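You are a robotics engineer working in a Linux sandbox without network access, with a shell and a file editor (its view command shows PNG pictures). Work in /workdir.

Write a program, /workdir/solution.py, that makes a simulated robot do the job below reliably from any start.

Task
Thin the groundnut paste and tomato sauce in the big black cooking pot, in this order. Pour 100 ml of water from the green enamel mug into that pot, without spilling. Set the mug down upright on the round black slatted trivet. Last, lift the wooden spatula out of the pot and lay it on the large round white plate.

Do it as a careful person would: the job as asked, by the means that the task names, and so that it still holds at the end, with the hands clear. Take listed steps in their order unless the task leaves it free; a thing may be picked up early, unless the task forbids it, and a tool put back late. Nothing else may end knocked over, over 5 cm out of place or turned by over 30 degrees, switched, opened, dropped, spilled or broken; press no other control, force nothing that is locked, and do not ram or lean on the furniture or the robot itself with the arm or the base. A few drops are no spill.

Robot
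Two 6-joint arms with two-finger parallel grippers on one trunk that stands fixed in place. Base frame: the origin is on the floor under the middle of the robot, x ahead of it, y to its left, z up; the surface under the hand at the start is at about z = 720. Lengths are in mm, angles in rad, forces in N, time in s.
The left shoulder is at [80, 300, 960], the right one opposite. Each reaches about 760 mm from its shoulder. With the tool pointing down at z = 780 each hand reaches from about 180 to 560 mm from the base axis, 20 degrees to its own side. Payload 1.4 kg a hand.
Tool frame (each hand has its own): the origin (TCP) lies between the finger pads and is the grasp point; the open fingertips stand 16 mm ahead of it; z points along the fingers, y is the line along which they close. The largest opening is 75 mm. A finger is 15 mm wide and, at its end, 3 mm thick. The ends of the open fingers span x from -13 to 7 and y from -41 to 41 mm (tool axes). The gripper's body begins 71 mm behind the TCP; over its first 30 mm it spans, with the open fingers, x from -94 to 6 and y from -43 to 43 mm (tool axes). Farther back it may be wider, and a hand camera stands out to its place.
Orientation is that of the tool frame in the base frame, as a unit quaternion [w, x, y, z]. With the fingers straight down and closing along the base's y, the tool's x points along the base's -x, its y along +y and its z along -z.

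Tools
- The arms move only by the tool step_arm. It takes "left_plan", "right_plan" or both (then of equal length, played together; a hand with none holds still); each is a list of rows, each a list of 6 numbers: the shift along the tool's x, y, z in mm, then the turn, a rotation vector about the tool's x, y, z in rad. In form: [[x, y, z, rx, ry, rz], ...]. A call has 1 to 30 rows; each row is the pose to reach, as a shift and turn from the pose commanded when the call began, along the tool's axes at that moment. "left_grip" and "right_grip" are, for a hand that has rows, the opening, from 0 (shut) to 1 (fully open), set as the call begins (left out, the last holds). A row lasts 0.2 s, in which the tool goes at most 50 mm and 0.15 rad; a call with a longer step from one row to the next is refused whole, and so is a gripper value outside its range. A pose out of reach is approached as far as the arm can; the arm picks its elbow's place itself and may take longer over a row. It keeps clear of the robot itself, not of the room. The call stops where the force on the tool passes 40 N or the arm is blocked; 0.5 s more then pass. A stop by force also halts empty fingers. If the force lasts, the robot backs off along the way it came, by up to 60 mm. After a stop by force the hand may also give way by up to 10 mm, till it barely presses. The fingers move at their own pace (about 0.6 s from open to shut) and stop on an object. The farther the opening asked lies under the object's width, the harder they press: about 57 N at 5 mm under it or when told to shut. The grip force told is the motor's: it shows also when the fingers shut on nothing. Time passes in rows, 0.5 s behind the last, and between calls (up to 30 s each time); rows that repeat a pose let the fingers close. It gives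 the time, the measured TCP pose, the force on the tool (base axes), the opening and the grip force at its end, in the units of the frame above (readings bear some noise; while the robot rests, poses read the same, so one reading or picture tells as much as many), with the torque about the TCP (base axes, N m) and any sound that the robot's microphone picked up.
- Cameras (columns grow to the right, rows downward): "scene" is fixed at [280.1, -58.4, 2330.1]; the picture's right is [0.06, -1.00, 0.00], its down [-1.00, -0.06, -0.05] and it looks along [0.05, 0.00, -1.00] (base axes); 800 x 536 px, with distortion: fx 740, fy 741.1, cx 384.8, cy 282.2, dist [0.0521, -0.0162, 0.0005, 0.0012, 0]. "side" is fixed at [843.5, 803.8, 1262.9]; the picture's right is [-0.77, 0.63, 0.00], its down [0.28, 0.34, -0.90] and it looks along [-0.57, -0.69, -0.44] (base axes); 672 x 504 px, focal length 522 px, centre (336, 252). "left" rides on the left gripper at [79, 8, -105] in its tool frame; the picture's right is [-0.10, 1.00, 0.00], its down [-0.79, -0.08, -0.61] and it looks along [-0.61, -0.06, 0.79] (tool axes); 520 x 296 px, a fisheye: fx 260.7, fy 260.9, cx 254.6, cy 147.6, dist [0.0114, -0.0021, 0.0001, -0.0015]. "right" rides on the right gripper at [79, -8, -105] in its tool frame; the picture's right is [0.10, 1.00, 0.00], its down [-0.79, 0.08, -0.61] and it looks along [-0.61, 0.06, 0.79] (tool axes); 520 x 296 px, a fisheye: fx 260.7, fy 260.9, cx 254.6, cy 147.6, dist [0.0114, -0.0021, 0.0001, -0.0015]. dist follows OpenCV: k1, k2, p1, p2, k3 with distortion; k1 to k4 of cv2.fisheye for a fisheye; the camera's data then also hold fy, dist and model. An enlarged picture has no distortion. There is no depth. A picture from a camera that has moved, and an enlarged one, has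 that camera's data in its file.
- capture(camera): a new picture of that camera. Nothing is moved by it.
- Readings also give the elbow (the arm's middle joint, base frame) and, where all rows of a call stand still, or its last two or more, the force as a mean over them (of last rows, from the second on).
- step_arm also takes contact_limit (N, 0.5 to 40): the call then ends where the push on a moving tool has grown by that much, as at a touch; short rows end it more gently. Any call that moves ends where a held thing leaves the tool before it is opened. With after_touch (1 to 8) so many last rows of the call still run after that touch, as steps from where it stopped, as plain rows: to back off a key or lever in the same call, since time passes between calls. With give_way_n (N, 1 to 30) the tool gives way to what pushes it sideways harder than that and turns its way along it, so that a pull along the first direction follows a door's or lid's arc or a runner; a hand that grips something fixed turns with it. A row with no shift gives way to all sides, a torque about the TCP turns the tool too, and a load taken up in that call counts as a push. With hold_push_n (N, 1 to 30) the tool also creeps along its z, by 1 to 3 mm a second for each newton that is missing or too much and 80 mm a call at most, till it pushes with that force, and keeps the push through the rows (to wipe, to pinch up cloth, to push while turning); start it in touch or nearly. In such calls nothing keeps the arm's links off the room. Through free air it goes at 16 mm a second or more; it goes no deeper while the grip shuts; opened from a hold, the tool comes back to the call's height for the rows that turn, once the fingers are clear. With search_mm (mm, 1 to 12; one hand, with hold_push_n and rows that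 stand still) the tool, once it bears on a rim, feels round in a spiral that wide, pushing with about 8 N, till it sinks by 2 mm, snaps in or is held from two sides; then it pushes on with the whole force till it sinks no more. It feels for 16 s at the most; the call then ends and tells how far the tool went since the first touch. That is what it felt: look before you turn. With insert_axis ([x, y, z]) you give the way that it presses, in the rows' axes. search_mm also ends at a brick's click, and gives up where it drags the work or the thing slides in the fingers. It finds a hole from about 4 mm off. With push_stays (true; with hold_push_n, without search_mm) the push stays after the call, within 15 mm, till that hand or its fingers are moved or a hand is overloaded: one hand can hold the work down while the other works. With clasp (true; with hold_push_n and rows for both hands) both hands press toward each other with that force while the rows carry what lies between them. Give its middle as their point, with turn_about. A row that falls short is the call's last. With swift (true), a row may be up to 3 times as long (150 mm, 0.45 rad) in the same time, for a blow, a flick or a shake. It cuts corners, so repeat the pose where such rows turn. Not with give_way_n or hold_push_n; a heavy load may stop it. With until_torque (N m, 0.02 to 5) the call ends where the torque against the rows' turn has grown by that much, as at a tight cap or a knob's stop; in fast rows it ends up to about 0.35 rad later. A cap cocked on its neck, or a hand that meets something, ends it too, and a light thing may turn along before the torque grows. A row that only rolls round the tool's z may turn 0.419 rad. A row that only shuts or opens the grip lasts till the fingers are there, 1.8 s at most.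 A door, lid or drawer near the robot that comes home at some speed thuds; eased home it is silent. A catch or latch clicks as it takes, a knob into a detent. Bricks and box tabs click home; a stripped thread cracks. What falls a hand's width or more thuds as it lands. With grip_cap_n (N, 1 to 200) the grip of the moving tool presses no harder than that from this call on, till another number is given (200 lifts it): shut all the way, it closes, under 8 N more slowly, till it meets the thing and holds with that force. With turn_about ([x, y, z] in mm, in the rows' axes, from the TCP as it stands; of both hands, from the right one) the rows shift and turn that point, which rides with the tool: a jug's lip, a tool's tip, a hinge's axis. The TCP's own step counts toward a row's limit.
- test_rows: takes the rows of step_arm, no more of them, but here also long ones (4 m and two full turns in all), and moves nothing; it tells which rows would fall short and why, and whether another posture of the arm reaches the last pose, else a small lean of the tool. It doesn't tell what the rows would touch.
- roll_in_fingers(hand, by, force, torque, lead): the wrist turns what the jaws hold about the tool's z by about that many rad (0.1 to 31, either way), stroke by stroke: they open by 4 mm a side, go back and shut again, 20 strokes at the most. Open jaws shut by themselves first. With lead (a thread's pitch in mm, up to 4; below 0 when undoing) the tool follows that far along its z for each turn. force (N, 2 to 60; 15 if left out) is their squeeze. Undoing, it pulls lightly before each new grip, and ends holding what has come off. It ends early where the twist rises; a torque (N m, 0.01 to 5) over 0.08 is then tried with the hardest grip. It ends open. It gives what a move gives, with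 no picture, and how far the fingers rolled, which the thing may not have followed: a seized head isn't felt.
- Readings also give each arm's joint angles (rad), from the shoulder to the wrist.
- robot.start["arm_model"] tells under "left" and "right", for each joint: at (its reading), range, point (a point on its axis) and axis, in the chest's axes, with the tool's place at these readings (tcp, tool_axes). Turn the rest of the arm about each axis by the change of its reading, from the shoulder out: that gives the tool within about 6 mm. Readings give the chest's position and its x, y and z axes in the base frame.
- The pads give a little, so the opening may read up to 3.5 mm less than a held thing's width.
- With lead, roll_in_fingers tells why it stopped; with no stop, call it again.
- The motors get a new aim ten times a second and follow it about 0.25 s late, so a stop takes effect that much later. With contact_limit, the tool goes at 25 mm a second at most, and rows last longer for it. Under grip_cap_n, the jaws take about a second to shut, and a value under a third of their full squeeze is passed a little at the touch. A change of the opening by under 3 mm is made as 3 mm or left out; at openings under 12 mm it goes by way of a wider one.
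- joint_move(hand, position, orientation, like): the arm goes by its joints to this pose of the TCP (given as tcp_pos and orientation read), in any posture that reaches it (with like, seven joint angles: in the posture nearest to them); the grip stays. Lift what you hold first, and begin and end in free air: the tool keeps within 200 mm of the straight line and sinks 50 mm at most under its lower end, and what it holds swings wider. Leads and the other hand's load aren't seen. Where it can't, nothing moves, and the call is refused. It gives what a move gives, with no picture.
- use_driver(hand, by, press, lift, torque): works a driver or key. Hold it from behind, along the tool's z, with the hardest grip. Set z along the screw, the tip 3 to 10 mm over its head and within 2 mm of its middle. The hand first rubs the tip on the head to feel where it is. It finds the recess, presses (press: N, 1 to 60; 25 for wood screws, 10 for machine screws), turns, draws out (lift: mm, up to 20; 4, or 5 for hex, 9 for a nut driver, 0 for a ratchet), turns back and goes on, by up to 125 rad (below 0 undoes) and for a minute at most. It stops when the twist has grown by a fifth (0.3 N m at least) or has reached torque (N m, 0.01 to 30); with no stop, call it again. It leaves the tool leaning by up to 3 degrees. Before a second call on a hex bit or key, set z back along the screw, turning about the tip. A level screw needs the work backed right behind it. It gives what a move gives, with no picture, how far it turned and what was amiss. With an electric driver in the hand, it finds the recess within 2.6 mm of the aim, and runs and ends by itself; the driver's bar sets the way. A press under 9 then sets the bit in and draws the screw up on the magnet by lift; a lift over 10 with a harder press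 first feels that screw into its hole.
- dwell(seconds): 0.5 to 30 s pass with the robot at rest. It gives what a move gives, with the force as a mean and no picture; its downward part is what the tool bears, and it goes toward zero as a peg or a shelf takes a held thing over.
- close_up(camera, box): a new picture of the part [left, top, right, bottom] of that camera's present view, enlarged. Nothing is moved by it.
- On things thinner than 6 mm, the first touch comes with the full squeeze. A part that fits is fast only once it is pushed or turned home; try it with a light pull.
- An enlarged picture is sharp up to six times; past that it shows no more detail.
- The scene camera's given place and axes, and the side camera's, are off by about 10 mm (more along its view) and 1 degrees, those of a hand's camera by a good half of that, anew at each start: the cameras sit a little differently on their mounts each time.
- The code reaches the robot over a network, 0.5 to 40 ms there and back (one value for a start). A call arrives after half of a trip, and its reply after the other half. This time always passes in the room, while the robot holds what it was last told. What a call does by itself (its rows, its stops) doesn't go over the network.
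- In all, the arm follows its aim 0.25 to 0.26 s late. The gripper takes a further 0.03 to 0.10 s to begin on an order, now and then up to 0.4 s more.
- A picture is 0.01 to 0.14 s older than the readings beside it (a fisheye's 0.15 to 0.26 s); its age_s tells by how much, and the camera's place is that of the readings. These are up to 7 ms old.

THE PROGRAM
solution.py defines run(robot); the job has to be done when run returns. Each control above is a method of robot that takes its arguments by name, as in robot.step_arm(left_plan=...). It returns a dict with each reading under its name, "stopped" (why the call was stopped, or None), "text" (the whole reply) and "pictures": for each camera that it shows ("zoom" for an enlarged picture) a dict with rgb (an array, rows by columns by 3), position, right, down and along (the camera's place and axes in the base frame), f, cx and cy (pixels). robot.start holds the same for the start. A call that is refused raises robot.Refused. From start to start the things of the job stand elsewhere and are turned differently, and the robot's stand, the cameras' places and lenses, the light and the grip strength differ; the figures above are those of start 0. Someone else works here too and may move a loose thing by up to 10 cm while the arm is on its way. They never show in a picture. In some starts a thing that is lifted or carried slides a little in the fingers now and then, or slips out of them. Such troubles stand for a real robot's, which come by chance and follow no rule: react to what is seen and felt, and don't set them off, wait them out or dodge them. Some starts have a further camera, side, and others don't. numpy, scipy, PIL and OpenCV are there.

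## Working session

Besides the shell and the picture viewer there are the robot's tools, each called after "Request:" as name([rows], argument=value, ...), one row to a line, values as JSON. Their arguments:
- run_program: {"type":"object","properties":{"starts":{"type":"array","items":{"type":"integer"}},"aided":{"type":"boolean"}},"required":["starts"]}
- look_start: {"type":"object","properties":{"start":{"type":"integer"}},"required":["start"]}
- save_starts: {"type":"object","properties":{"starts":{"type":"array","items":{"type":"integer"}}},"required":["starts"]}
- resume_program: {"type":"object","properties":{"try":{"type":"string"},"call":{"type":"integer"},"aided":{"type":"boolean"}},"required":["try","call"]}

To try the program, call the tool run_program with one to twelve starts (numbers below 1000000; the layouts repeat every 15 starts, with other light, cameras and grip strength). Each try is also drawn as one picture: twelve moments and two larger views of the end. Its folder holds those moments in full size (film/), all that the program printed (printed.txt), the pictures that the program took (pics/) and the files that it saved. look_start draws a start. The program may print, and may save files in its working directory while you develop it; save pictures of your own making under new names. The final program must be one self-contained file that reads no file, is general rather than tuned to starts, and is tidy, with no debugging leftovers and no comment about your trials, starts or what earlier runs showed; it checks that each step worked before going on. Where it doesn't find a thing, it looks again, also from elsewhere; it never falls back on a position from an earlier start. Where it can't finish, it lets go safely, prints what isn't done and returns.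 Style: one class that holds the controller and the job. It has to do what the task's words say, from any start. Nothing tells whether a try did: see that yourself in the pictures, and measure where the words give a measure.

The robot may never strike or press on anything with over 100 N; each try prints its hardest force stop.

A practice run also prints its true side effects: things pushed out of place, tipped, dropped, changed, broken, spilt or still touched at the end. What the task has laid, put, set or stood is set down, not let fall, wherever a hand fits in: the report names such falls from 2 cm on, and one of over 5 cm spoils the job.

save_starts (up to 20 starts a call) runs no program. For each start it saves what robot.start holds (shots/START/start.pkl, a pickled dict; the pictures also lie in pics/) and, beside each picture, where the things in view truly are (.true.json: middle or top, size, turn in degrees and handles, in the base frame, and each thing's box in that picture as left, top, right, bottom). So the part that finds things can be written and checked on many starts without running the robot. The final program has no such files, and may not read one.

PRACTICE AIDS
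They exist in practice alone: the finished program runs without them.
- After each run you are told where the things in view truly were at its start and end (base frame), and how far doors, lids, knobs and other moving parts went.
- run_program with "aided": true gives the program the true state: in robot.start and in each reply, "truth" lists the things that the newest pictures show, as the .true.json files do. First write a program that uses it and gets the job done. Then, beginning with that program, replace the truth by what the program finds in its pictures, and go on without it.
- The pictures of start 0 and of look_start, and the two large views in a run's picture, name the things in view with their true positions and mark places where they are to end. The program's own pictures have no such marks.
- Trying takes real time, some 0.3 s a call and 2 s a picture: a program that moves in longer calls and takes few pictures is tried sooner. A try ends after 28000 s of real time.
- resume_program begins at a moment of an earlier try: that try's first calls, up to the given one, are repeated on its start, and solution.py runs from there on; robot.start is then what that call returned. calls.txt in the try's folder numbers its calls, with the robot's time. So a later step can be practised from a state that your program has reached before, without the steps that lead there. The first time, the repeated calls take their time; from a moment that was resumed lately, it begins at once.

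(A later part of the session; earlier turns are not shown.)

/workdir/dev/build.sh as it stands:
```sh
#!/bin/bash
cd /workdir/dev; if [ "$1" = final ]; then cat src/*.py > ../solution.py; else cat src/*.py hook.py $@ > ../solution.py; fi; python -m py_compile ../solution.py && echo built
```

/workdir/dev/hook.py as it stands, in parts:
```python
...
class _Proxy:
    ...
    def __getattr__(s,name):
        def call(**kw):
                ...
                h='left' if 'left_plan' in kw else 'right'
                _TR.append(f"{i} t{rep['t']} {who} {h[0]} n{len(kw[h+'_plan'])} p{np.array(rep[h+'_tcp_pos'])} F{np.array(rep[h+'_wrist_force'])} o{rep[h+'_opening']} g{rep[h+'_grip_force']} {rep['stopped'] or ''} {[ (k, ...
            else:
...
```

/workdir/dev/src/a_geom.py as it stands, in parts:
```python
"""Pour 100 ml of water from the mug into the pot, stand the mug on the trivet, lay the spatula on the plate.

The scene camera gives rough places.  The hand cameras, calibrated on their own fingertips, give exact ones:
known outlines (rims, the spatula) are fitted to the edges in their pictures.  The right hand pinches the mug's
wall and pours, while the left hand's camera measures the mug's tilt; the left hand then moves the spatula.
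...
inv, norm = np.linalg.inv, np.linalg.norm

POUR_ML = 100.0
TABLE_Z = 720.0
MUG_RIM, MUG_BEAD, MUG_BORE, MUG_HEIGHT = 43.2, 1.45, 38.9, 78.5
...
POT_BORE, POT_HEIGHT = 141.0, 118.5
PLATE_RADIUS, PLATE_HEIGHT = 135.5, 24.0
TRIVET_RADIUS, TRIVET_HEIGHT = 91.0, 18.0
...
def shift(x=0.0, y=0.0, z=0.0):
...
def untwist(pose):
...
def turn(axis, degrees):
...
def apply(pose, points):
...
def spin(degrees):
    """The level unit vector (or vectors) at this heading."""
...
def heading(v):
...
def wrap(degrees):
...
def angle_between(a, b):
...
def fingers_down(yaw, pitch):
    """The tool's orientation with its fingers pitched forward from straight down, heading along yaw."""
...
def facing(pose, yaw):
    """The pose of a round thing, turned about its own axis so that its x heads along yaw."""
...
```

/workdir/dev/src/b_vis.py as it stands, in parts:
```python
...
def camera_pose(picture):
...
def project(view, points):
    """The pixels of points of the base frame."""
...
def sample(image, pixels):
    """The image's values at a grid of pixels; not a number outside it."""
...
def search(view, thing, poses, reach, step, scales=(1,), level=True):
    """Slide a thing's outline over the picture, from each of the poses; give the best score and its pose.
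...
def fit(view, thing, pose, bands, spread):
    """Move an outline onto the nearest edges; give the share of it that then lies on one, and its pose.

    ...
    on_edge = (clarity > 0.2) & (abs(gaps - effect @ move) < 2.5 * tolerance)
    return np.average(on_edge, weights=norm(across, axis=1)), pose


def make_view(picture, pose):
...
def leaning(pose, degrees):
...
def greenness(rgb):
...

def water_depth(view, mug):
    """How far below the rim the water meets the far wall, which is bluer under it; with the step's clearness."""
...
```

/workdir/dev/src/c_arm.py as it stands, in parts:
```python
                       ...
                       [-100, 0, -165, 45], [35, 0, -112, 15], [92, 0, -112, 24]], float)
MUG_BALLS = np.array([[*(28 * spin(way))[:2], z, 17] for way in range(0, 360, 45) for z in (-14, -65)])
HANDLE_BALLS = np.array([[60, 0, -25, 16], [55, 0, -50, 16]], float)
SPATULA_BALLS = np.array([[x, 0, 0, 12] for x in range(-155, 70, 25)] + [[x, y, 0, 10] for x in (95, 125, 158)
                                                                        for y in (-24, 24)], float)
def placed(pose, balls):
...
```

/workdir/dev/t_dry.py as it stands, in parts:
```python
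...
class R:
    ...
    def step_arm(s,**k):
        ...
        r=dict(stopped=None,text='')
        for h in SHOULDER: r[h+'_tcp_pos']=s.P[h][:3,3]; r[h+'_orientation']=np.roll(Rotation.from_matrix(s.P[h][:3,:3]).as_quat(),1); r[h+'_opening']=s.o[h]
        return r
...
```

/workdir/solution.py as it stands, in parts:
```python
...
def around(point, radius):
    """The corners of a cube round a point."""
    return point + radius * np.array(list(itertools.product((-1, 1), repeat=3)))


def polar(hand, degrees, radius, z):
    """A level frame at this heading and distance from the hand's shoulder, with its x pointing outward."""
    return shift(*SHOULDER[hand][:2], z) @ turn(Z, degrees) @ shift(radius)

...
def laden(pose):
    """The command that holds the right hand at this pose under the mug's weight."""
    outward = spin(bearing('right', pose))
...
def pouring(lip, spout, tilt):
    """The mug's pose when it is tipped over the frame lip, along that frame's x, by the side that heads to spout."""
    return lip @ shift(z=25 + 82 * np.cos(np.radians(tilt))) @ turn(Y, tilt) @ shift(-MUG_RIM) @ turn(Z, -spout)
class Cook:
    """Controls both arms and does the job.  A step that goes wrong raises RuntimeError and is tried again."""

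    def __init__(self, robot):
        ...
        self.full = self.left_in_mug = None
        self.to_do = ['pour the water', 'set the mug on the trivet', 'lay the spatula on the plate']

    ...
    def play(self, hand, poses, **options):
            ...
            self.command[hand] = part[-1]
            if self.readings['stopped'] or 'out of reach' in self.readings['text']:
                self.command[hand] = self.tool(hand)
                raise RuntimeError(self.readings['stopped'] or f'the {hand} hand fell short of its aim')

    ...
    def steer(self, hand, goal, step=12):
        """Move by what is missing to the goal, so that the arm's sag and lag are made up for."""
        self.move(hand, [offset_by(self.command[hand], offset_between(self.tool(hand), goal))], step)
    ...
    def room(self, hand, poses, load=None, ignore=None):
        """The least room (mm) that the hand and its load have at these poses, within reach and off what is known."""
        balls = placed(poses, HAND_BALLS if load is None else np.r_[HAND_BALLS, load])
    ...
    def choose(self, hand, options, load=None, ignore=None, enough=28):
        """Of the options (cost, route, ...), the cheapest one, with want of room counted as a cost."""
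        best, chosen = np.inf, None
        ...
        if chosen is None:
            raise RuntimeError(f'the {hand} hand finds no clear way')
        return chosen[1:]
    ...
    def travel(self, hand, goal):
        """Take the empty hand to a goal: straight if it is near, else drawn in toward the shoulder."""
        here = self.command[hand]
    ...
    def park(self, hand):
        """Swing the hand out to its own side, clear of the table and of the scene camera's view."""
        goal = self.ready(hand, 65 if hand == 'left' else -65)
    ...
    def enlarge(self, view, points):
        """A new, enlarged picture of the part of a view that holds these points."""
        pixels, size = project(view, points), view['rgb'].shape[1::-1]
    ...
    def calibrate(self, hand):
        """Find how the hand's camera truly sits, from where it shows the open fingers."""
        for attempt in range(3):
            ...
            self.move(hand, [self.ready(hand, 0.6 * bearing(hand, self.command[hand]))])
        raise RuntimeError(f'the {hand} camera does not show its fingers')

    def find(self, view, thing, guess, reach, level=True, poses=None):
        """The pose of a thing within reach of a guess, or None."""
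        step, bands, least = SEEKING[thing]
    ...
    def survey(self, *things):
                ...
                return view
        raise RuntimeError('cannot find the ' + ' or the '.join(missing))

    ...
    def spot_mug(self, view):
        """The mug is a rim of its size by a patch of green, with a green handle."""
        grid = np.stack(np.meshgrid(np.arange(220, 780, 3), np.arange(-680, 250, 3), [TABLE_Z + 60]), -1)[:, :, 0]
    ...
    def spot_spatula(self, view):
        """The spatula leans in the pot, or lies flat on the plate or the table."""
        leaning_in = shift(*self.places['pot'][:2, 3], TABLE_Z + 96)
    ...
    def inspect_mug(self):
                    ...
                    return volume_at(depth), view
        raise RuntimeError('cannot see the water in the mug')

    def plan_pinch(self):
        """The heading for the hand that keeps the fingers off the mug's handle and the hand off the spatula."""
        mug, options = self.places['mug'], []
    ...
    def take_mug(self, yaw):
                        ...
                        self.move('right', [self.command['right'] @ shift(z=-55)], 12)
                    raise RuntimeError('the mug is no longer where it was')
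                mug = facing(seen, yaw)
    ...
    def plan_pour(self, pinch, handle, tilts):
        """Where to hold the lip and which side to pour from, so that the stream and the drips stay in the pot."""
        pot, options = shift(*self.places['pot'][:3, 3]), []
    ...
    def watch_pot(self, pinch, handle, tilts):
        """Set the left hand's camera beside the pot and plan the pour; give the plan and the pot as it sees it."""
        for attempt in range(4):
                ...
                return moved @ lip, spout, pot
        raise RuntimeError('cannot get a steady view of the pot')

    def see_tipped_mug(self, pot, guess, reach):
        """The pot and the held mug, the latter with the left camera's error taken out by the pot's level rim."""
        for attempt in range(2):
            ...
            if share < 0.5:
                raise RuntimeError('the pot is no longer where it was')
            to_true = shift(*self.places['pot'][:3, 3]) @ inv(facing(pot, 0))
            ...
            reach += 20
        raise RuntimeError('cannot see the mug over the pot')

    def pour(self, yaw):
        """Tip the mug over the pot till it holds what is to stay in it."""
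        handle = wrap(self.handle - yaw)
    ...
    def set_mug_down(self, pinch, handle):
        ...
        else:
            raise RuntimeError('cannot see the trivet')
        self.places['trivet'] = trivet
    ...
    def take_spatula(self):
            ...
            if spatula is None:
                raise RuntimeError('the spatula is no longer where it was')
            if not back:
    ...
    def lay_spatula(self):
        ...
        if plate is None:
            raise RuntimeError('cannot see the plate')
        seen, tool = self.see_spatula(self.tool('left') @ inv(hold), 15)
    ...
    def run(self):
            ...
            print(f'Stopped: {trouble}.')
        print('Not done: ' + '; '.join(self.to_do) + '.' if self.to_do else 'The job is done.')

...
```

View /workdir/view/a.png

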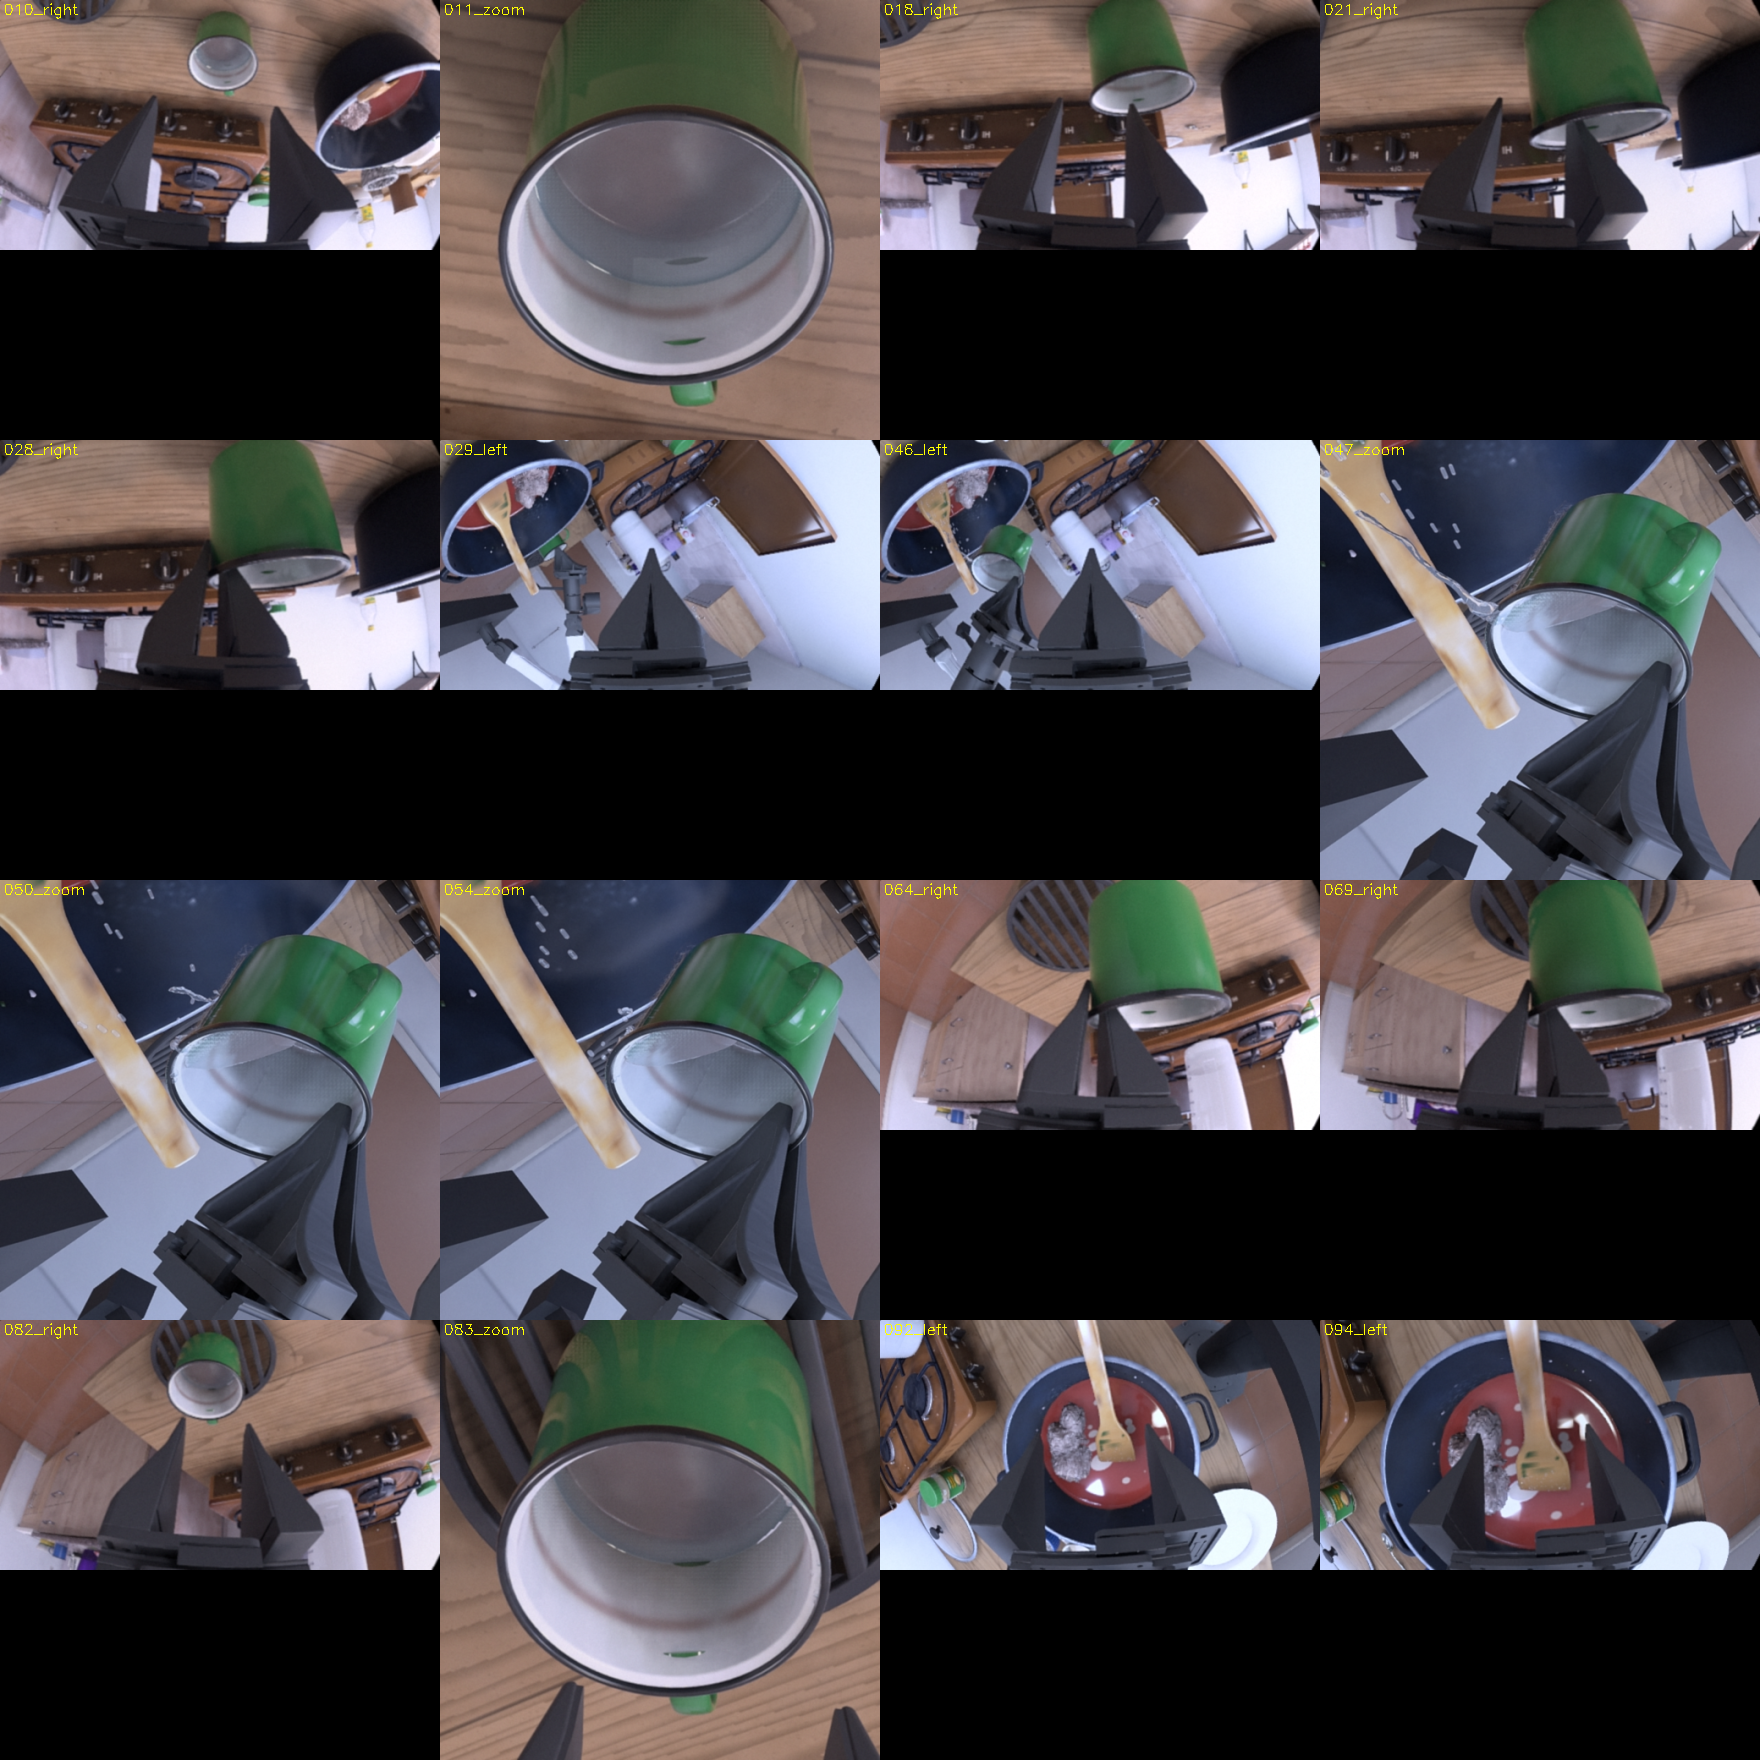

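```bash
cd /workdir/dev; cp -r src src_v1; cat > src/d_job.py <<'E'


# ---------------------------------------------------------------- the job

# The tool in the mug's frame (origin in the middle of the rim): it pinches the wall on the right.
PINCH = shift(0, -40.5, -11) @ turn(X, 9) @ fingers_down(0, 35)
HEIGHTS = {'pot': POT_HEIGHT, 'plate': PLATE_HEIGHT, 'trivet': TRIVET_HEIGHT, 'mug': MUG_HEIGHT}
# For each thing: the step of its search, the bands of its fit, and the share of its outline that must be found.
SEEKING = {'pot': (3, (6, 3, 2), 0.5), 'plate': (3, (6, 3), 0.4), 'trivet': (2.5, (5, 3), 0.35),
           'mug': (1, (2, 1, 0.6), 0.45), 'spatula': (2, (4, 2, 1.5), 0.45)}
STEPS = ('pour 100 ml of water into the pot', 'set the mug on the trivet', 'lay the spatula on the plate')


def around(point, radius):
    """The corners of a cube round a point."""
    return point + radius * np.array(list(itertools.product((-1, 1), repeat=3)))


def apart(one, other):
    return norm((one - other)[:2, 3])


def polar(hand, degrees, radius, z):
    """A level frame at this heading and distance from the hand's shoulder, with its x pointing outward."""
    return shift(*SHOULDER[hand][:2], z) @ turn(Z, degrees) @ shift(radius)


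def distance(hand, pose):
    return apart(pose, shift(*SHOULDER[hand]))


def drawn_in(hand, degrees, z=985):
    return polar(hand, degrees, 285, z) @ fingers_down(0, 20)


def laden(pose):
    """The command that holds the right hand at this pose under the mug's weight."""
    outward = spin(bearing('right', pose))
    return offset_by(pose, np.r_[8 * outward + 20 * Z, 0.06 * np.cross(outward, Z)])


def pouring(lip, spout, tilt):
    """The mug's pose when it is tipped over the frame lip, along that frame's x, by the side that heads to spout."""
    return lip @ shift(z=25 + 82 * np.cos(np.radians(tilt))) @ turn(Y, tilt) @ shift(-MUG_RIM) @ turn(Z, -spout)


class Cook:
    """Controls both arms and does the job.  A step that goes wrong raises RuntimeError and is tried again."""

    def __init__(self, robot):
        self.robot, self.readings = robot, robot.start
        self.command = {hand: self.tool(hand) for hand in SHOULDER}
        self.mount = {}  # each hand camera's true pose in its tool's frame
        self.lens_fix = {camera: np.eye(4) for camera in ('left', 'right', 'scene')}
        self.places = {}  # where each thing last stood or lay
        self.overview = None  # the scene camera's last view with the hands parked
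        self.handle = 0.0  # the heading of the mug's handle; in the mug's frame while it is held
        self.holding = dict.fromkeys(SHOULDER)
        self.hold = {}  # each tool's pose in the frame of what it holds
        self.full = self.water = None  # the water in the mug at first, and now
        self.done = 0  # how many of the steps hold

    # ------------------------------------------------------------ moving

    def tool(self, hand):
        pose = shift(*self.readings[hand + '_tcp_pos'])
        pose[:3, :3] = Rotation.from_quat(np.roll(self.readings[hand + '_orientation'], -1)).as_matrix()
        return pose

    def play(self, hand, poses, **options):
        for first in range(0, len(poses), 30):
            part = poses[first:first + 30]
            rows = [untwist(inv(self.command[hand]) @ pose).tolist() for pose in part]
            self.readings = self.robot.step_arm(**{hand + '_plan': rows}, **options)
            self.command[hand] = part[-1]
            if self.readings['stopped'] or 'out of reach' in self.readings['text']:
                self.command[hand] = self.tool(hand)
                raise RuntimeError(self.readings['stopped'] or f'the {hand} hand fell short of its aim')

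    def move(self, hand, route, step=32):
        poses = list(trace(hand, [self.command[hand], *route], step, ease=True))
        self.play(hand, poses + poses[-1:])
        self.check_hold(hand)

    def steer(self, hand, goal, step=12):
        """Move by what is missing to the goal, so that the arm's sag and lag are made up for."""
        self.move(hand, [offset_by(self.command[hand], offset_between(self.tool(hand), goal))], step)

    def wait(self, hand, seconds):
        self.play(hand, [self.command[hand]] * int(np.ceil(seconds / 0.2)))

    def grip(self, hand, opening, force=200):
        self.play(hand, [self.command[hand]], **{hand + '_grip': opening / 75}, grip_cap_n=force)

    def has_hold(self, hand):
        least, most = (2.5, 14) if self.holding[hand] == 'mug' else (14, 40)
        return least < self.readings[hand + '_opening'] < most

    def check_hold(self, hand):
        if self.holding[hand] and not self.has_hold(hand):
            raise RuntimeError(f'the {self.holding[hand]} is not in the fingers')

    def put_down(self, hand):
        """Lower what is held in small steps till the hand stays behind its command, then let go."""
        lags = []
        while len(lags) < 4 or lags[-1] - lags[-3] < 5:
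            if len(lags) > 18:
                raise RuntimeError(f'the {self.holding[hand]} does not come to rest')
            self.play(hand, [shift(z=-2) @ self.command[hand], shift(z=-4) @ self.command[hand]])
            lags.append(self.tool(hand)[2, 3] - self.command[hand][2, 3])
        self.places[self.holding[hand]] = self.tool(hand) @ inv(self.hold[hand])
        self.release(hand)

    def release(self, hand):
        """Open the fingers, a little at first, and draw the hand back and up."""
        self.holding[hand] = None
        wide = 38 if hand == 'right' else 54
        for opening in (wide - 22, wide):
            if self.readings[hand + '_opening'] < opening - 3:
                self.grip(hand, opening)
        drawn = self.tool(hand) @ shift(z=-35)
        self.move(hand, [drawn, shift(z=np.clip(910 - drawn[2, 3], 0, 90)) @ drawn], 14)

    # ------------------------------------------------------------ planning

    def room(self, hand, poses, ignore=None):
        """The least room (mm) that the hand and its load have at these poses, within reach and off what is known."""
        balls = HAND_BALLS
        if self.holding[hand] == 'mug':
            balls = np.r_[balls, placed(inv(self.hold[hand]) @ turn(Z, self.handle), MUG_BALLS)]
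        elif self.holding[hand]:
            balls, ignore = np.r_[balls, placed(inv(self.hold[hand]), SPATULA_BALLS)], 'spatula'
        balls = placed(poses, balls)
        centres = balls[..., :3]
        gaps = [norm(centres - np.clip(centres, *BEAM), axis=-1)]
        if 'pot' in self.places:
            off = centres - self.places['pot'][:3, 3]
            gaps.append(np.hypot(norm(off[..., :2], axis=-1) - POT_BORE - 4, np.maximum(off[..., 2], 0)) - 5)
        if 'spatula' in self.places and ignore != 'spatula':
            spatula = placed(self.places['spatula'], SPATULA_BALLS)
            gaps.append((norm(centres[..., None, :] - spatula[:, :3], axis=-1) - spatula[:, 3]).min(-1))
        if self.holding[hand] == 'mug':
            poses = np.array([laden(pose) for pose in poses])
        return min((np.min(gaps, 0) - balls[..., 3]).min(), reach_margin(hand, poses).min())

    def choose(self, hand, options, ignore=None, enough=28):
        """Of the options (cost, route, ...), the cheapest one, with want of room counted as a cost."""
        least = min(0, self.room(hand, self.command[hand][None], ignore) - 5)
        best, chosen = np.inf, None
        for option in sorted(options, key=lambda option: option[0]):
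            if option[0] >= best:
                break
            route = option[1]
            room = self.room(hand, np.array(route), ignore)
            if len(route) > 1 and option[0] + 3 * (enough - room) < best:
                room = min(room, self.room(hand, trace(hand, route, 30), ignore))
            cost = option[0] + 3 * max(0, enough - room)
            if room > least and cost < best:
                best, chosen = cost, option
        if chosen is None:
            raise RuntimeError(f'the {hand} hand finds no clear way')
        return chosen[1:]

    def travel(self, hand, goal):
        """Take the empty hand to a goal: straight if it is near, else drawn in toward the shoulder."""
        here = self.command[hand]
        start, end = bearing(hand, here), bearing(hand, goal)
        options = [(0, [here, goal])] if abs(end - start) < 25 else []
        for z in (985, 1020):
            inward = [drawn_in(hand, start, z), drawn_in(hand, end, z)]
            options += [(z - 980, [here, *inward, goal]), (z - 970, [here, shift(z=50) @ here, *inward, goal])]
        self.move(hand, self.choose(hand, options)[0][1:])

    def park(self, hand, aside=65):
        """Swing the hand out to its own side, clear of the table and of the scene camera's view."""
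        goal = drawn_in(hand, aside * np.sign(SHOULDER[hand][1]))
        if not np.allclose(self.command[hand], goal):
            self.travel(hand, goal)

    # ------------------------------------------------------------ looking

    def look(self, camera):
        picture = self.robot.capture(camera=camera)['pictures'][camera]
        return dict(make_view(picture, camera_pose(picture) @ self.lens_fix[camera]), camera=camera)

    def enlarge(self, view, points):
        """A new, enlarged picture of the part of a view that holds these points."""
        pixels, size = project(view, points), view['rgb'].shape[1::-1]
        low, high = np.clip(pixels.min(0), 0, size), np.clip(pixels.max(0), 0, size)
        if (high - low).min() < 16:
            return view
        box = [int(edge) for edge in (*low, *high)]
        picture = self.robot.close_up(camera=view['camera'], box=box)['pictures']['zoom']
        return dict(make_view(picture, view['pose']), camera=view['camera'])

    def calibrate(self, hand):
        """Find how the hand's camera truly sits, from where it shows the open fingers."""
        for aside in (65, 40, 15):
            self.park(hand, aside)
            view = self.look(hand)
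            _, tips = search(view, 'fingers', [self.tool(hand)], 16, 0.5, np.arange(0.8, 1.25, 0.025), level=False)
            share, tips = fit(view, 'fingers', tips, (2, 1, 0.6), (6, 6, 6, 0.5, 0.5, 0.5))
            if share > 0.6:
                self.mount[hand] = inv(tips) @ view['pose']
                self.lens_fix[hand] = inv(view['pose']) @ self.tool(hand) @ self.mount[hand]
                return
        raise RuntimeError(f'the {hand} camera does not show its fingers')

    def find(self, view, thing, guess, reach, level=True, poses=None):
        """The pose of a thing within reach of a guess, or None."""
        step, bands, least = SEEKING[thing]
        if view['camera'] == 'scene':
            _, pose = search(view, thing, poses or [guess], reach, step, (0.99, 1, 1.01))
            share, pose = fit(view, thing, pose, bands, (20, 20, 3, 0.5, 0.5, 6))
        else:
            if reach > 60:
                _, guess = search(view, thing, poses or [guess], reach, 1.5 * step, np.arange(0.9, 1.11, 0.025), level)
                poses, reach = None, 20
            _, pose = search(view, thing, poses or leaning(guess, 4), reach, step, np.arange(0.86, 1.15, 0.02), level)
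            spread = (20, 20, 20, 2, 6, 6) if thing == 'spatula' else (20, 20, 20, 5, 5, 0.1)
            share, pose = fit(view, thing, pose, bands, spread)
        return pose if share > least else None

    def survey(self, *things):
        """Park both hands and find these things with the scene camera, or else with the hands' cameras."""
        for camera, aside in (('scene', 65), ('scene', 85), ('right', 20), ('left', 20), ('right', -20), ('left', -20)):
            for hand in sorted(SHOULDER, key=lambda hand: hand == camera):
                self.park(hand, aside if camera in ('scene', hand) else 65)
            view = self.look(camera)
            if camera == 'scene':
                self.overview = view
            things = [thing for thing in things if not self.spot(view, thing)]
            if not things:
                return
        raise RuntimeError('cannot find the ' + ' or the '.join(things))

    def spot(self, view, thing):
        """Find a thing anywhere before the robot, and note its place."""
        if thing == 'mug':
            pose = self.spot_mug(view)
        elif thing == 'spatula':
            pose = self.spot_spatula(view)
        else:
            side = {'pot': 0, 'plate': 250, 'trivet': -250}[thing]
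            guess = shift(380, side, TABLE_Z + HEIGHTS[thing])
            if thing == 'pot' and 'pot' not in self.places and view['camera'] == 'scene':
                self.range_scene(view, guess)
            pose = self.find(view, thing, guess, 420)
        if pose is not None:
            self.places[thing] = pose
        return pose is not None

    def range_scene(self, view, guess):
        """Correct the scene camera's place along its view, by how large the pot shows."""
        _, pot = search(view, 'pot', [guess], 420, 3, np.arange(0.95, 1.051, 0.01))
        share, pot = fit(view, 'pot', pot, (5, 3), (20, 20, 30, 0.1, 0.1, 0.1))
        if share > 0.5:
            fix = shift(z=(guess[2, 3] - pot[2, 3]) / view['pose'][2, 2])
            self.lens_fix['scene'], view['pose'] = self.lens_fix['scene'] @ fix, view['pose'] @ fix

    def spot_mug(self, view):
        """The mug is a rim of its size by a patch of green, with a green handle."""
        grid = np.stack(np.meshgrid(np.arange(220, 780, 3), np.arange(-680, 250, 3), [TABLE_Z + 60]), -1)[:, :, 0]
        green = np.nan_to_num(greenness(sample(view['rgb'], project(view, grid)))) > 0.05
        _, _, sizes, middles = cv2.connectedComponentsWithStats(green.astype(np.uint8))
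        guesses = [shift(*grid[int(row), int(column), :2], TABLE_Z + MUG_HEIGHT)
                   for (column, row), size in zip(middles[1:], sizes[1:, cv2.CC_STAT_AREA]) if size > 5]
        rims = [search(view, 'mug', [guess], 80, 1.5) for guess in guesses]
        for _, guess in sorted(rims, key=lambda rim: -rim[0])[:3]:
            close = self.enlarge(view, around(guess[:3, 3], 90))
            pose = self.find(close, 'mug', guess, 15)
            if pose is not None:
                share, self.handle = handle_heading(close, pose)
                if share > 0.3:
                    return pose

    def spot_spatula(self, view):
        """The spatula leans in the pot, or lies flat on the plate or the table."""
        beds = [(shift(420, 200, TABLE_Z + 20), 0, 380)]
        if 'pot' in self.places:
            beds.append((shift(*self.places['pot'][:2, 3], TABLE_Z + 96), 34, 130))
        guesses = [search(view, 'spatula', [bed @ turn(Z, yaw) @ turn(Y, slope) for yaw in range(0, 360, 4)], reach, 3)
                   for bed, slope, reach in beds]
        guess = max(guesses, key=lambda guess: guess[0])[1]
        return self.find(view, 'spatula', guess, 10, poses=[guess @ turn(Z, yaw) for yaw in (-2, 0, 2)])

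    def still_there(self, hand, thing):
        """Whether the hand's camera shows the plate or the trivet where it was last seen."""
        seen = self.find(self.look(hand), thing, self.places[thing], 25)
        return seen is not None and apart(seen, self.places[thing]) < 30

    # ------------------------------------------------------------ taking the mug

    def inspect_mug(self):
        """Look into the standing mug with the right hand's camera; note its place and its water, and give the view."""
        for attempt in range(3):
            mug, options = shift(*self.places['mug'][:3, 3]), []
            for pitch, slant, swing in itertools.product((15, 22, 30), (38, 44), (0, -15, 15, -30)):
                eye = mug @ turn(Z, bearing('right', mug) + swing) @ turn(Y, -slant) @ shift(z=255)
                goal = fingers_down(heading(eye[:, 0]), pitch)
                goal[:3, 3] = eye[:3, 3] - goal[:3, :3] @ self.mount['right'][:3, 3]
                if pitch + 16 < slant:
                    options.append((pitch + slant + abs(swing + 15 * attempt), [goal]))
            self.travel('right', self.choose('right', options)[0][0])
            view = self.look('right')
            seen = self.find(view, 'mug', mug, 70)
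            if seen is None or apart(seen, mug) > 55:
                raise RuntimeError('the mug is no longer where it was')
            close = self.enlarge(view, apply(seen, 56 * spin(np.arange(0, 360, 30))))
            share, self.places['mug'] = fit(close, 'mug', seen, (1.5, 1, 0.6), (10, 10, 10, 3, 3, 0.1))
            clearness, depth = water_depth(close, self.places['mug'])
            if share > 0.6 and clearness > 0.015:
                self.water = volume_at(depth)
                self.full = self.full or self.water
                return view
        raise RuntimeError('cannot see the water in the mug')

    def plan_pinch(self):
        """The heading for the hand that keeps the fingers off the mug's handle and the hand off the spatula."""
        mug, options = self.places['mug'], []
        for swing in range(-60, 61, 4):
            yaw = bearing('right', mug) + swing
            tool = shift(*mug[:3, 3]) @ turn(Z, yaw) @ PINCH
            if not -36 < wrap(self.handle - yaw + 90) < 50:
                near_spout = max(0, 45 - abs(wrap(self.handle - yaw - 108)))
                options.append((abs(swing) + 1.5 * near_spout, [tool @ shift(z=-55), tool, shift(z=60) @ tool], yaw))
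        return self.choose('right', options, enough=20)[1]

    def see_mug_near(self, guess, reach):
        """The mug as the right hand's camera shows it from close by, or None."""
        poses = [guess @ turn(Y, pitch) @ turn(X, roll) for pitch in range(-12, 13, 4) for roll in (-5, 0, 5)]
        return self.find(self.look('right'), 'mug', guess, reach, level=False, poses=poses)

    def take_mug(self):
        """Unless the mug is held: find it, measure its water, pinch its wall and lift it."""
        if self.holding['right']:
            return
        self.survey('pot', 'spatula', 'trivet', 'mug')
        self.inspect_mug()
        yaw = self.plan_pinch()
        mug = facing(self.places['mug'], yaw)
        self.grip('right', 42)
        self.move('right', [mug @ PINCH @ shift(z=-100), mug @ PINCH @ shift(z=-55)], 20)
        for back, near in ((55, (6, 4, 8)), (0, (3.5, 2, 3))):
            if not back:
                self.steer('right', mug @ PINCH @ shift(z=-3), 8)
            for attempt in range(4):
                seen = self.see_mug_near(mug, 25)
                if seen is None:
                    raise RuntimeError('the mug is no longer where it was')
                mug = facing(seen, yaw)
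                goal = mug @ PINCH @ shift(z=-back)
                if (abs(untwist(inv(self.tool('right')) @ goal)[:3]) < near).all() or attempt == 3:
                    break
                self.steer('right', goal, 8)
        self.grip('right', 19)
        for force in (4, 12, 200):
            self.grip('right', 0, force)
        if not 2.5 < self.readings['right_opening'] < 14:
            raise RuntimeError('the fingers missed the wall of the mug')
        self.holding['right'], self.hold['right'] = 'mug', PINCH
        self.places['mug'], self.handle = mug, wrap(self.handle - yaw)
        self.move('right', [shift(z=25) @ laden(self.command['right'])], 8)

    def held_mug(self):
        return self.tool('right') @ inv(self.hold['right'])

    def check_pinch(self):
        """See how the mug sits in the fingers now."""
        mug = self.held_mug()
        seen = self.see_mug_near(mug, 14)
        if seen is not None:
            mug = offset_by(mug, np.r_[(seen - mug)[:3, 3], np.cross(mug[:3, 2], seen[:3, 2])])
            self.hold['right'] = inv(mug) @ self.tool('right')

    # ------------------------------------------------------------ pouring

    def plan_pour(self, tilts):
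        """Where to hold the lip and which side to pour from, so that the stream and the drips stay in the pot."""
        pot, options = shift(*self.places['pot'][:3, 3]), []
        spatula = placed(self.places['spatula'], SPATULA_BALLS)
        for swing, ahead, aside in itertools.product((85, 100, 115, 130), (0, 15, 30), range(-60, 61, 20)):
            lip = pot @ turn(Z, bearing('right', pot) + swing) @ shift(ahead, aside)
            wet = apply(lip, np.outer((-80, 0, 25, 50), X))
            inside = POT_BORE - norm(wet - pot[:3, 3], axis=1).max()
            off_spatula = norm(wet[1:, None, :2] - spatula[:, :2], axis=-1) - spatula[:, 3]
            splash = np.maximum(25 - off_spatula, 0) * np.clip((spatula[:, 2] - TABLE_Z - 30) / 60, 0.2, 1)
            cost = 2 * max(0, 55 - inside) + splash.max() + 0.05 * abs(swing - 100)
            for spout in (80, 92, 105, 120, 135):
                near_handle = max(0, 45 - abs(wrap(self.handle - spout)))
                options.append((cost + 0.1 * abs(spout - 105) + 1.5 * near_handle,
                                [pouring(lip, spout, tilt) @ self.hold['right'] for tilt in tilts], lip, spout))
        return self.choose('right', options, enough=22)[1:]

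    def watch_pot(self, tilts):
        """Set the left hand's camera beside the pot and plan the pour; give the plan and the pot as it sees it."""
        for attempt in range(4):
            lip, spout = self.plan_pour(tilts)
            options = []
            for aside, far in itertools.product((45, 35, 55), (360, 320)):
                eye = lip @ shift(-25) @ turn(Z, -aside) @ shift(far, 0, 165)
                goal = fingers_down(heading(lip[:, 0]) - aside - 135, 60) @ turn(Z, 30)
                goal[:3, 3] = eye[:3, 3] - goal[:3, :3] @ self.mount['left'][:3, 3]
                options.append((abs(aside - 45) + (360 - far) / 5, [goal]))
            (goal,), = self.choose('left', options)
            away = untwist(inv(self.command['left']) @ goal)
            if norm(away[:3]) > 50 or norm(away[3:]) > 0.2:
                self.travel('left', goal)
                self.grip('left', 0)
            before = shift(*self.places['pot'][:3, 3])
            pot = self.find(self.look('left'), 'pot', before, 130)
            if pot is None:
                self.park('left')
                view = self.look('scene')
                self.spot(view, 'pot')
                self.spot(view, 'spatula')
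                continue
            moved = shift(*(pot - before)[:2, 3])
            self.places['pot'], self.places['spatula'] = moved @ before, moved @ self.places['spatula']
            if apart(pot, before) < 20:
                return moved @ lip, spout, pot
        raise RuntimeError('cannot get a steady view of the pot')

    def see_tipped_mug(self, pot, guess, reach):
        """The pot and the held mug, the latter with the left camera's error taken out by the pot's level rim."""
        for attempt in range(2):
            view = self.look('left')
            share, pot = fit(view, 'pot', pot, (5, 3, 2), (10, 10, 10, 2, 2, 0.1))
            if share < 0.5:
                raise RuntimeError('the pot is no longer where it was')
            to_true = shift(*self.places['pot'][:3, 3]) @ inv(facing(pot, 0))
            near = inv(to_true) @ guess
            close = self.enlarge(view, around(near[:3, 3], 38 + reach))
            seen = self.find(close, 'mug', near, reach, level=False, poses=leaning(near, 4) + leaning(near, 9)[1:])
            if seen is not None:
                return pot, to_true @ seen
            reach += 20
        raise RuntimeError('cannot see the mug over the pot')

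    def carry_to(self, entry):
        """Carry the mug high enough to pass over the pot's rim and the spatula."""
        mug, hold = self.held_mug(), self.hold['right']
        options = [(0, [mug @ hold, entry @ hold])] if apart(mug, entry) < 60 else []
        for z, inward, swing in itertools.product((960, 990, 1020), (0, 40, 80), (0, -8, 8)):
            raised = polar('right', bearing('right', mug) + swing, distance('right', mug) - inward, z)
            options.append((1 + (z - 960) / 6 + inward / 8 + abs(swing), [pose @ hold for pose in (mug, raised, entry)]))
        self.move('right', [laden(pose) for pose in self.choose('right', options)[0][1:]], 18)

    def pour(self):
        """Tip the mug over the pot till it holds what is to stay in it."""
        first, last = min(30, tilt_holding(self.water) - 15), tilt_holding(self.full - POUR_ML)
        self.check_pinch()
        lip, spout, pot = self.watch_pot(np.linspace(first, last + 3, 4))
        self.carry_to(shift(z=12) @ pouring(lip, spout, first))

        def tip(start, end, nudge, step):
            turned = pouring(lip, spout, end) @ inv(pouring(lip, spout, start))
            self.move('right', [shift(*nudge) @ turned @ self.command['right']], step)

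        error, reach, tilt, settled = np.eye(4), 45, first, False
        try:
            for _ in range(25):
                guess = self.held_mug()
                pot, mug = self.see_tipped_mug(pot, guess @ error, reach)
                error, reach, tilt = inv(guess) @ mug, 14, angle_between(mug[:3, 2], Z)
                self.water = min(self.water, volume_held(tilt))
                lowest = facing(mug, heading(mug[:, 2])) @ shift(MUG_RIM)
                nudge = (pouring(lip, 0, tilt) @ shift(MUG_RIM) - lowest)[:3, 3]
                if settled:
                    return
                if tilt > last - 0.4:
                    self.wait('right', 4)
                    settled = True
                elif norm(nudge) > 14 and tilt < first + 8:
                    tip(tilt, tilt, nudge, 10)
                else:
                    by = np.clip(0.75 * (last - tilt), 0.7, 14)
                    tip(tilt, tilt + by, nudge * (0.7 if by > 6 else 0), 4)
            raise RuntimeError('the mug does not tip far enough')
        finally:
            for start, end in itertools.pairwise(np.linspace(tilt, first, 3)):
                tip(start, end, 8 * Z, 14)
                self.wait('right', 1.5)

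    # ------------------------------------------------------------ setting the mug down

    def sight_trivet(self):
        """Carry the mug to where its hand's camera shows the trivet, and find the trivet there."""
        self.spot(self.look('scene'), 'trivet')
        trivet, hold, start, options = self.places['trivet'], self.hold['right'], self.tool('right'), []
        way, far = bearing('right', trivet), max(distance('right', trivet) - 115, 280)
        for swing, z in itertools.product((17, 10), (900, 935)):
            lookout = polar('right', way + swing, far, z) @ turn(Z, -swing) @ hold
            lookout = offset_by(lookout, np.r_[0, 0, 0, np.radians(18) * spin(way + 90)])
            cost = 17 - swing + (z - 900) / 5
            if bearing('right', start) - way < 25:
                options.append((cost, [start, lookout]))
                continue
            for part, radius, high in itertools.product((0.3, 0.55), (500, 440, 380), (965, 995, 1025)):
                between = polar('right', bearing('right', start) * (1 - part) + (way + swing) * part, radius, high)
                above = polar('right', way + swing, far, high)
                options.append((cost + (high - 965) / 6, [start, between @ hold, above @ hold, lookout]))
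        self.move('right', [laden(pose) for pose in self.choose('right', options)[0][1:]], 22)
        trivet = self.find(self.look('right'), 'trivet', shift(*trivet[:3, 3]), 120)
        if trivet is None:
            raise RuntimeError('cannot see the trivet')
        self.places['trivet'] = trivet

    def set_mug_down(self):
        self.sight_trivet()
        self.check_pinch()
        trivet, hold, options = self.places['trivet'], self.hold['right'], []
        for swing, short in itertools.product((0, -15, 15, -30), (15, 0)):
            spot = facing(trivet, bearing('right', trivet)) @ shift(-short, 0, MUG_HEIGHT) @ turn(Z, swing)
            options.append((abs(swing) + 15 - short, [shift(z=28) @ spot @ hold, spot @ hold], spot))
        (above, _), spot = self.choose('right', options, enough=15)
        self.move('right', [laden(shift(z=25) @ spot @ shift(-25) @ hold)], 18)
        self.steer('right', above)
        self.still_there('right', 'trivet')
        self.put_down('right')

    def pour_and_stand(self):
        self.take_mug()
        if self.full - self.water < POUR_ML - SHORT_ML:
            self.pour()
            print(f'By the tilt, {self.full - self.water:.1f} of {self.full:.1f} ml are poured.')
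        self.done = 1
        self.set_mug_down()
        view = self.inspect_mug()
        print(f'By the level, {self.full - self.water:.1f} ml are poured.')
        trivet = self.find(view, 'trivet', self.places['mug'] @ shift(z=-MUG_HEIGHT), 70)
        if trivet is None or norm((inv(trivet) @ self.places['mug'])[:2, 3]) > 40:
            raise RuntimeError('the mug does not stand in the middle of the trivet')
        self.done = 2

    # ------------------------------------------------------------ the spatula

    def see_spatula(self, guess, reach):
        """The spatula as the left hand's camera shows it, or None."""
        poses = [guess @ turn(Z, yaw) @ turn(Y, slope) for yaw in range(-6, 7, 2) for slope in (-5, 0, 5)]
        return self.find(self.look('left'), 'spatula', guess, reach, poses=poses)

    def take_spatula(self):
        """Grip the handle near the spatula's middle and lift it."""
        spatula, options = self.places['spatula'], []
        for pitch, roll, along in itertools.product((0, 8, 16, 24), range(-24, 25, 6), (-5, 10)):
            hold = shift(along, 0, 3) @ turn(X, roll) @ fingers_down(0, pitch)
            cost = abs(pitch - 8) / 2 + 2 * abs(roll) + (along > 0)
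            options.append((cost, [spatula @ hold @ shift(z=-52), spatula @ hold], hold))
        _, hold = self.choose('left', options, ignore='spatula', enough=20)
        options = [(abs(roll), [spatula @ turn(X, roll) @ hold @ shift(z=-130)]) for roll in range(-30, 31, 5)]
        (lookout,), = self.choose('left', options)
        self.grip('left', 75)
        self.travel('left', lookout)
        for back, reach in ((50, 70), (0, 20)):
            spatula = self.see_spatula(spatula, reach)
            if spatula is None:
                raise RuntimeError('the spatula is no longer where it was')
            if not back:
                self.grip('left', 56)
            self.steer('left', spatula @ hold @ shift(z=-back - 2))
        for attempt in range(3):
            seen = self.see_spatula(spatula, 12)
            if seen is None or (abs(untwist(inv(self.tool('left')) @ seen @ hold)[:3]) < (10, 3, 3.5)).all():
                break
            spatula = seen
            self.steer('left', spatula @ hold, 8)
        self.grip('left', 0, 6)
        self.grip('left', 0)
        if not 14 < self.readings['left_opening'] < 40:
            raise RuntimeError('the fingers missed the spatula')
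        self.holding['left'], self.hold['left'] = 'spatula', inv(spatula) @ self.tool('left')
        self.places['spatula'] = spatula
        self.move('left', [shift(z=45) @ self.command['left']], 10)

    def sight_plate(self):
        """Carry the spatula to above the plate and find the plate there; give the heading to lay it at."""
        hold, plate, options = self.hold['left'], shift(*self.places['plate'][:3, 3]), []
        spatula = self.tool('left') @ inv(hold)
        yaw, slope = heading(spatula[:, 0]), -np.degrees(np.arcsin(spatula[2, 0]))
        ways = np.arange(-60, 101, 10)
        clutter = clutter_beside(self.overview, plate, ways) + clutter_beside(self.overview, plate, ways + 180)
        for (way, risk), z, steep, inward in itertools.product(zip(ways, clutter), (885, 910), (0, 0.35), (0, 40, 80)):
            out = polar('left', bearing('left', spatula), distance('left', spatula) - inward, z + 4.5 * steep * slope)
            out = shift(*out[:3, 3]) @ turn(Z, yaw + 0.3 * wrap(way - yaw)) @ turn(Y, steep * slope)
            laid = plate @ turn(Z, way)
            route = [pose @ hold for pose in (spatula, out, shift(z=z - plate[2, 3]) @ laid, shift(z=60) @ laid)]
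            cost = 100 * risk + abs(wrap(way - yaw)) / 5 + (z - 885) / 5 + inward / 20 + 5 * steep
            options.append((cost, route, way))
        route, way = self.choose('left', options, enough=22)
        self.move('left', route[1:3], 20)
        plate = self.find(self.look('left'), 'plate', plate, 120)
        if plate is None:
            self.spot(self.look('scene'), 'plate')
            raise RuntimeError('cannot see the plate')
        self.places['plate'] = plate
        return way

    def spatula_is_laid(self):
        self.survey('pot', 'plate', 'spatula')
        spatula = self.places['spatula']
        return apart(spatula, self.places['plate']) < 45 and angle_between(spatula[:3, 2], Z) < 15

    def lay_spatula(self):
        if not self.holding['left']:
            if self.spatula_is_laid():
                self.done = 3
                return
            self.take_spatula()
        way = self.sight_plate()
        seen = self.see_spatula(self.tool('left') @ inv(self.hold['left']), 15)
        if seen is not None:
            self.hold['left'] = inv(seen) @ self.tool('left')
        self.steer('left', facing(self.places['plate'], way) @ shift(z=33) @ self.hold['left'], 16)
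        self.still_there('left', 'plate')
        self.put_down('left')
        if not self.spatula_is_laid():
            raise RuntimeError('the spatula does not lie across the middle of the plate')
        self.done = 3

    # ------------------------------------------------------------ the whole job

    def get_ready(self):
        for hand in SHOULDER:
            if hand not in self.mount:
                self.grip(hand, 75)
                self.calibrate(hand)

    def back_off(self):
        """After trouble, draw each hand that holds nothing out from among the things."""
        for hand in SHOULDER:
            self.wait(hand, 0.6)
            if self.has_hold(hand) and self.holding[hand]:
                continue
            self.holding[hand] = None
            if self.tool(hand)[2, 3] < 890:
                self.release(hand)

    def put_back(self):
        """Return what is held to where it was taken from, and park the hands."""
        self.back_off()
        for hand, thing in self.holding.items():
            if thing:
                here, above = self.command[hand], shift(z=30) @ self.places[thing] @ self.hold[hand]
                high = [shift(z=max(0, 960 - pose[2, 3])) @ pose for pose in (here, above)]
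                self.move(hand, [*high, above] if apart(here, above) > 60 else [above], 16)
                self.put_down(hand)
            self.park(hand)

    def persist(self, step, tries=6):
        """Try a step till it works; tell whether it did."""
        for attempt in range(tries):
            try:
                if attempt:
                    self.back_off()
                step()
                return True
            except (RuntimeError, self.robot.Refused) as trouble:
                print(f'Trouble: {trouble}.')
        return False

    def run(self):
        if all(self.persist(step) for step in (self.get_ready, self.pour_and_stand, self.lay_spatula)):
            print('The job is done.')
        else:
            self.persist(self.put_back, 2)
            print('Not done: ' + '; '.join(STEPS[self.done:]) + '.')


def run(robot):
    Cook(robot).run()
E
python - <<'E'
p='src/a_geom.py'; s=open(p).read()
s=s.replace("POUR_ML = 100.0\n","POUR_ML, SHORT_ML = 100.0, 25.0\n"); open(p,'w').write(s)
p='src/c_arm.py'; s=open(p).read()
s=s.replace("""MUG_BALLS = np.array([[*(28 * spin(way))[:2], z, 17] for way in range(0, 360, 45) for z in (-14, -65)])
HANDLE_BALLS = np.array([[60, 0, -25, 16], [55, 0, -50, 16]], float)
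""","""MUG_BALLS = np.array([[*(28 * spin(way))[:2], z, 17] for way in range(0, 360, 45) for z in (-14, -65)]
                     + [[60, 0, -25, 16], [55, 0, -50, 16]])
"""); open(p,'w').write(s)
p='src/b_vis.py'; s=open(p).read()
s=s.replace("""    return np.average(on_edge, weights=norm(across, axis=1)), pose
""","""    shown = ((pixels > 3) & (pixels < np.array(smooth.shape[::-1]) - 4)).all(1)
    weights = norm(across, axis=1)
    return weights @ on_edge / max(weights @ shown, 0.4 * weights.sum()), pose
""")
s=s.replace('''def water_depth(''','''def clutter_beside(view, plate, headings):
    """How much of the table is taken just outside the plate, at each of these headings."""
    ways = np.arange(0, 360, 2)
    grid = np.arange(148, 190, 4)[:, None, None] * spin(ways) + np.r_[plate[:2, 3], TABLE_Z + 30]
    colour = np.log(sample(view['rgb'], project(view, grid)) + 10)
    odd = np.nan_to_num(norm(colour - np.nanmedian(colour, axis=(0, 1)), axis=-1)) > 0.5
    clutter = gaussian_filter1d((odd & (grid[..., 0] > 300)).mean(0), 5, mode='wrap')
    return np.interp(headings, ways, clutter, period=360)


def water_depth(''')
open(p,'w').write(s)
E
python --version; ./build.sh
```

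```text
Python 3.13.15
built
```

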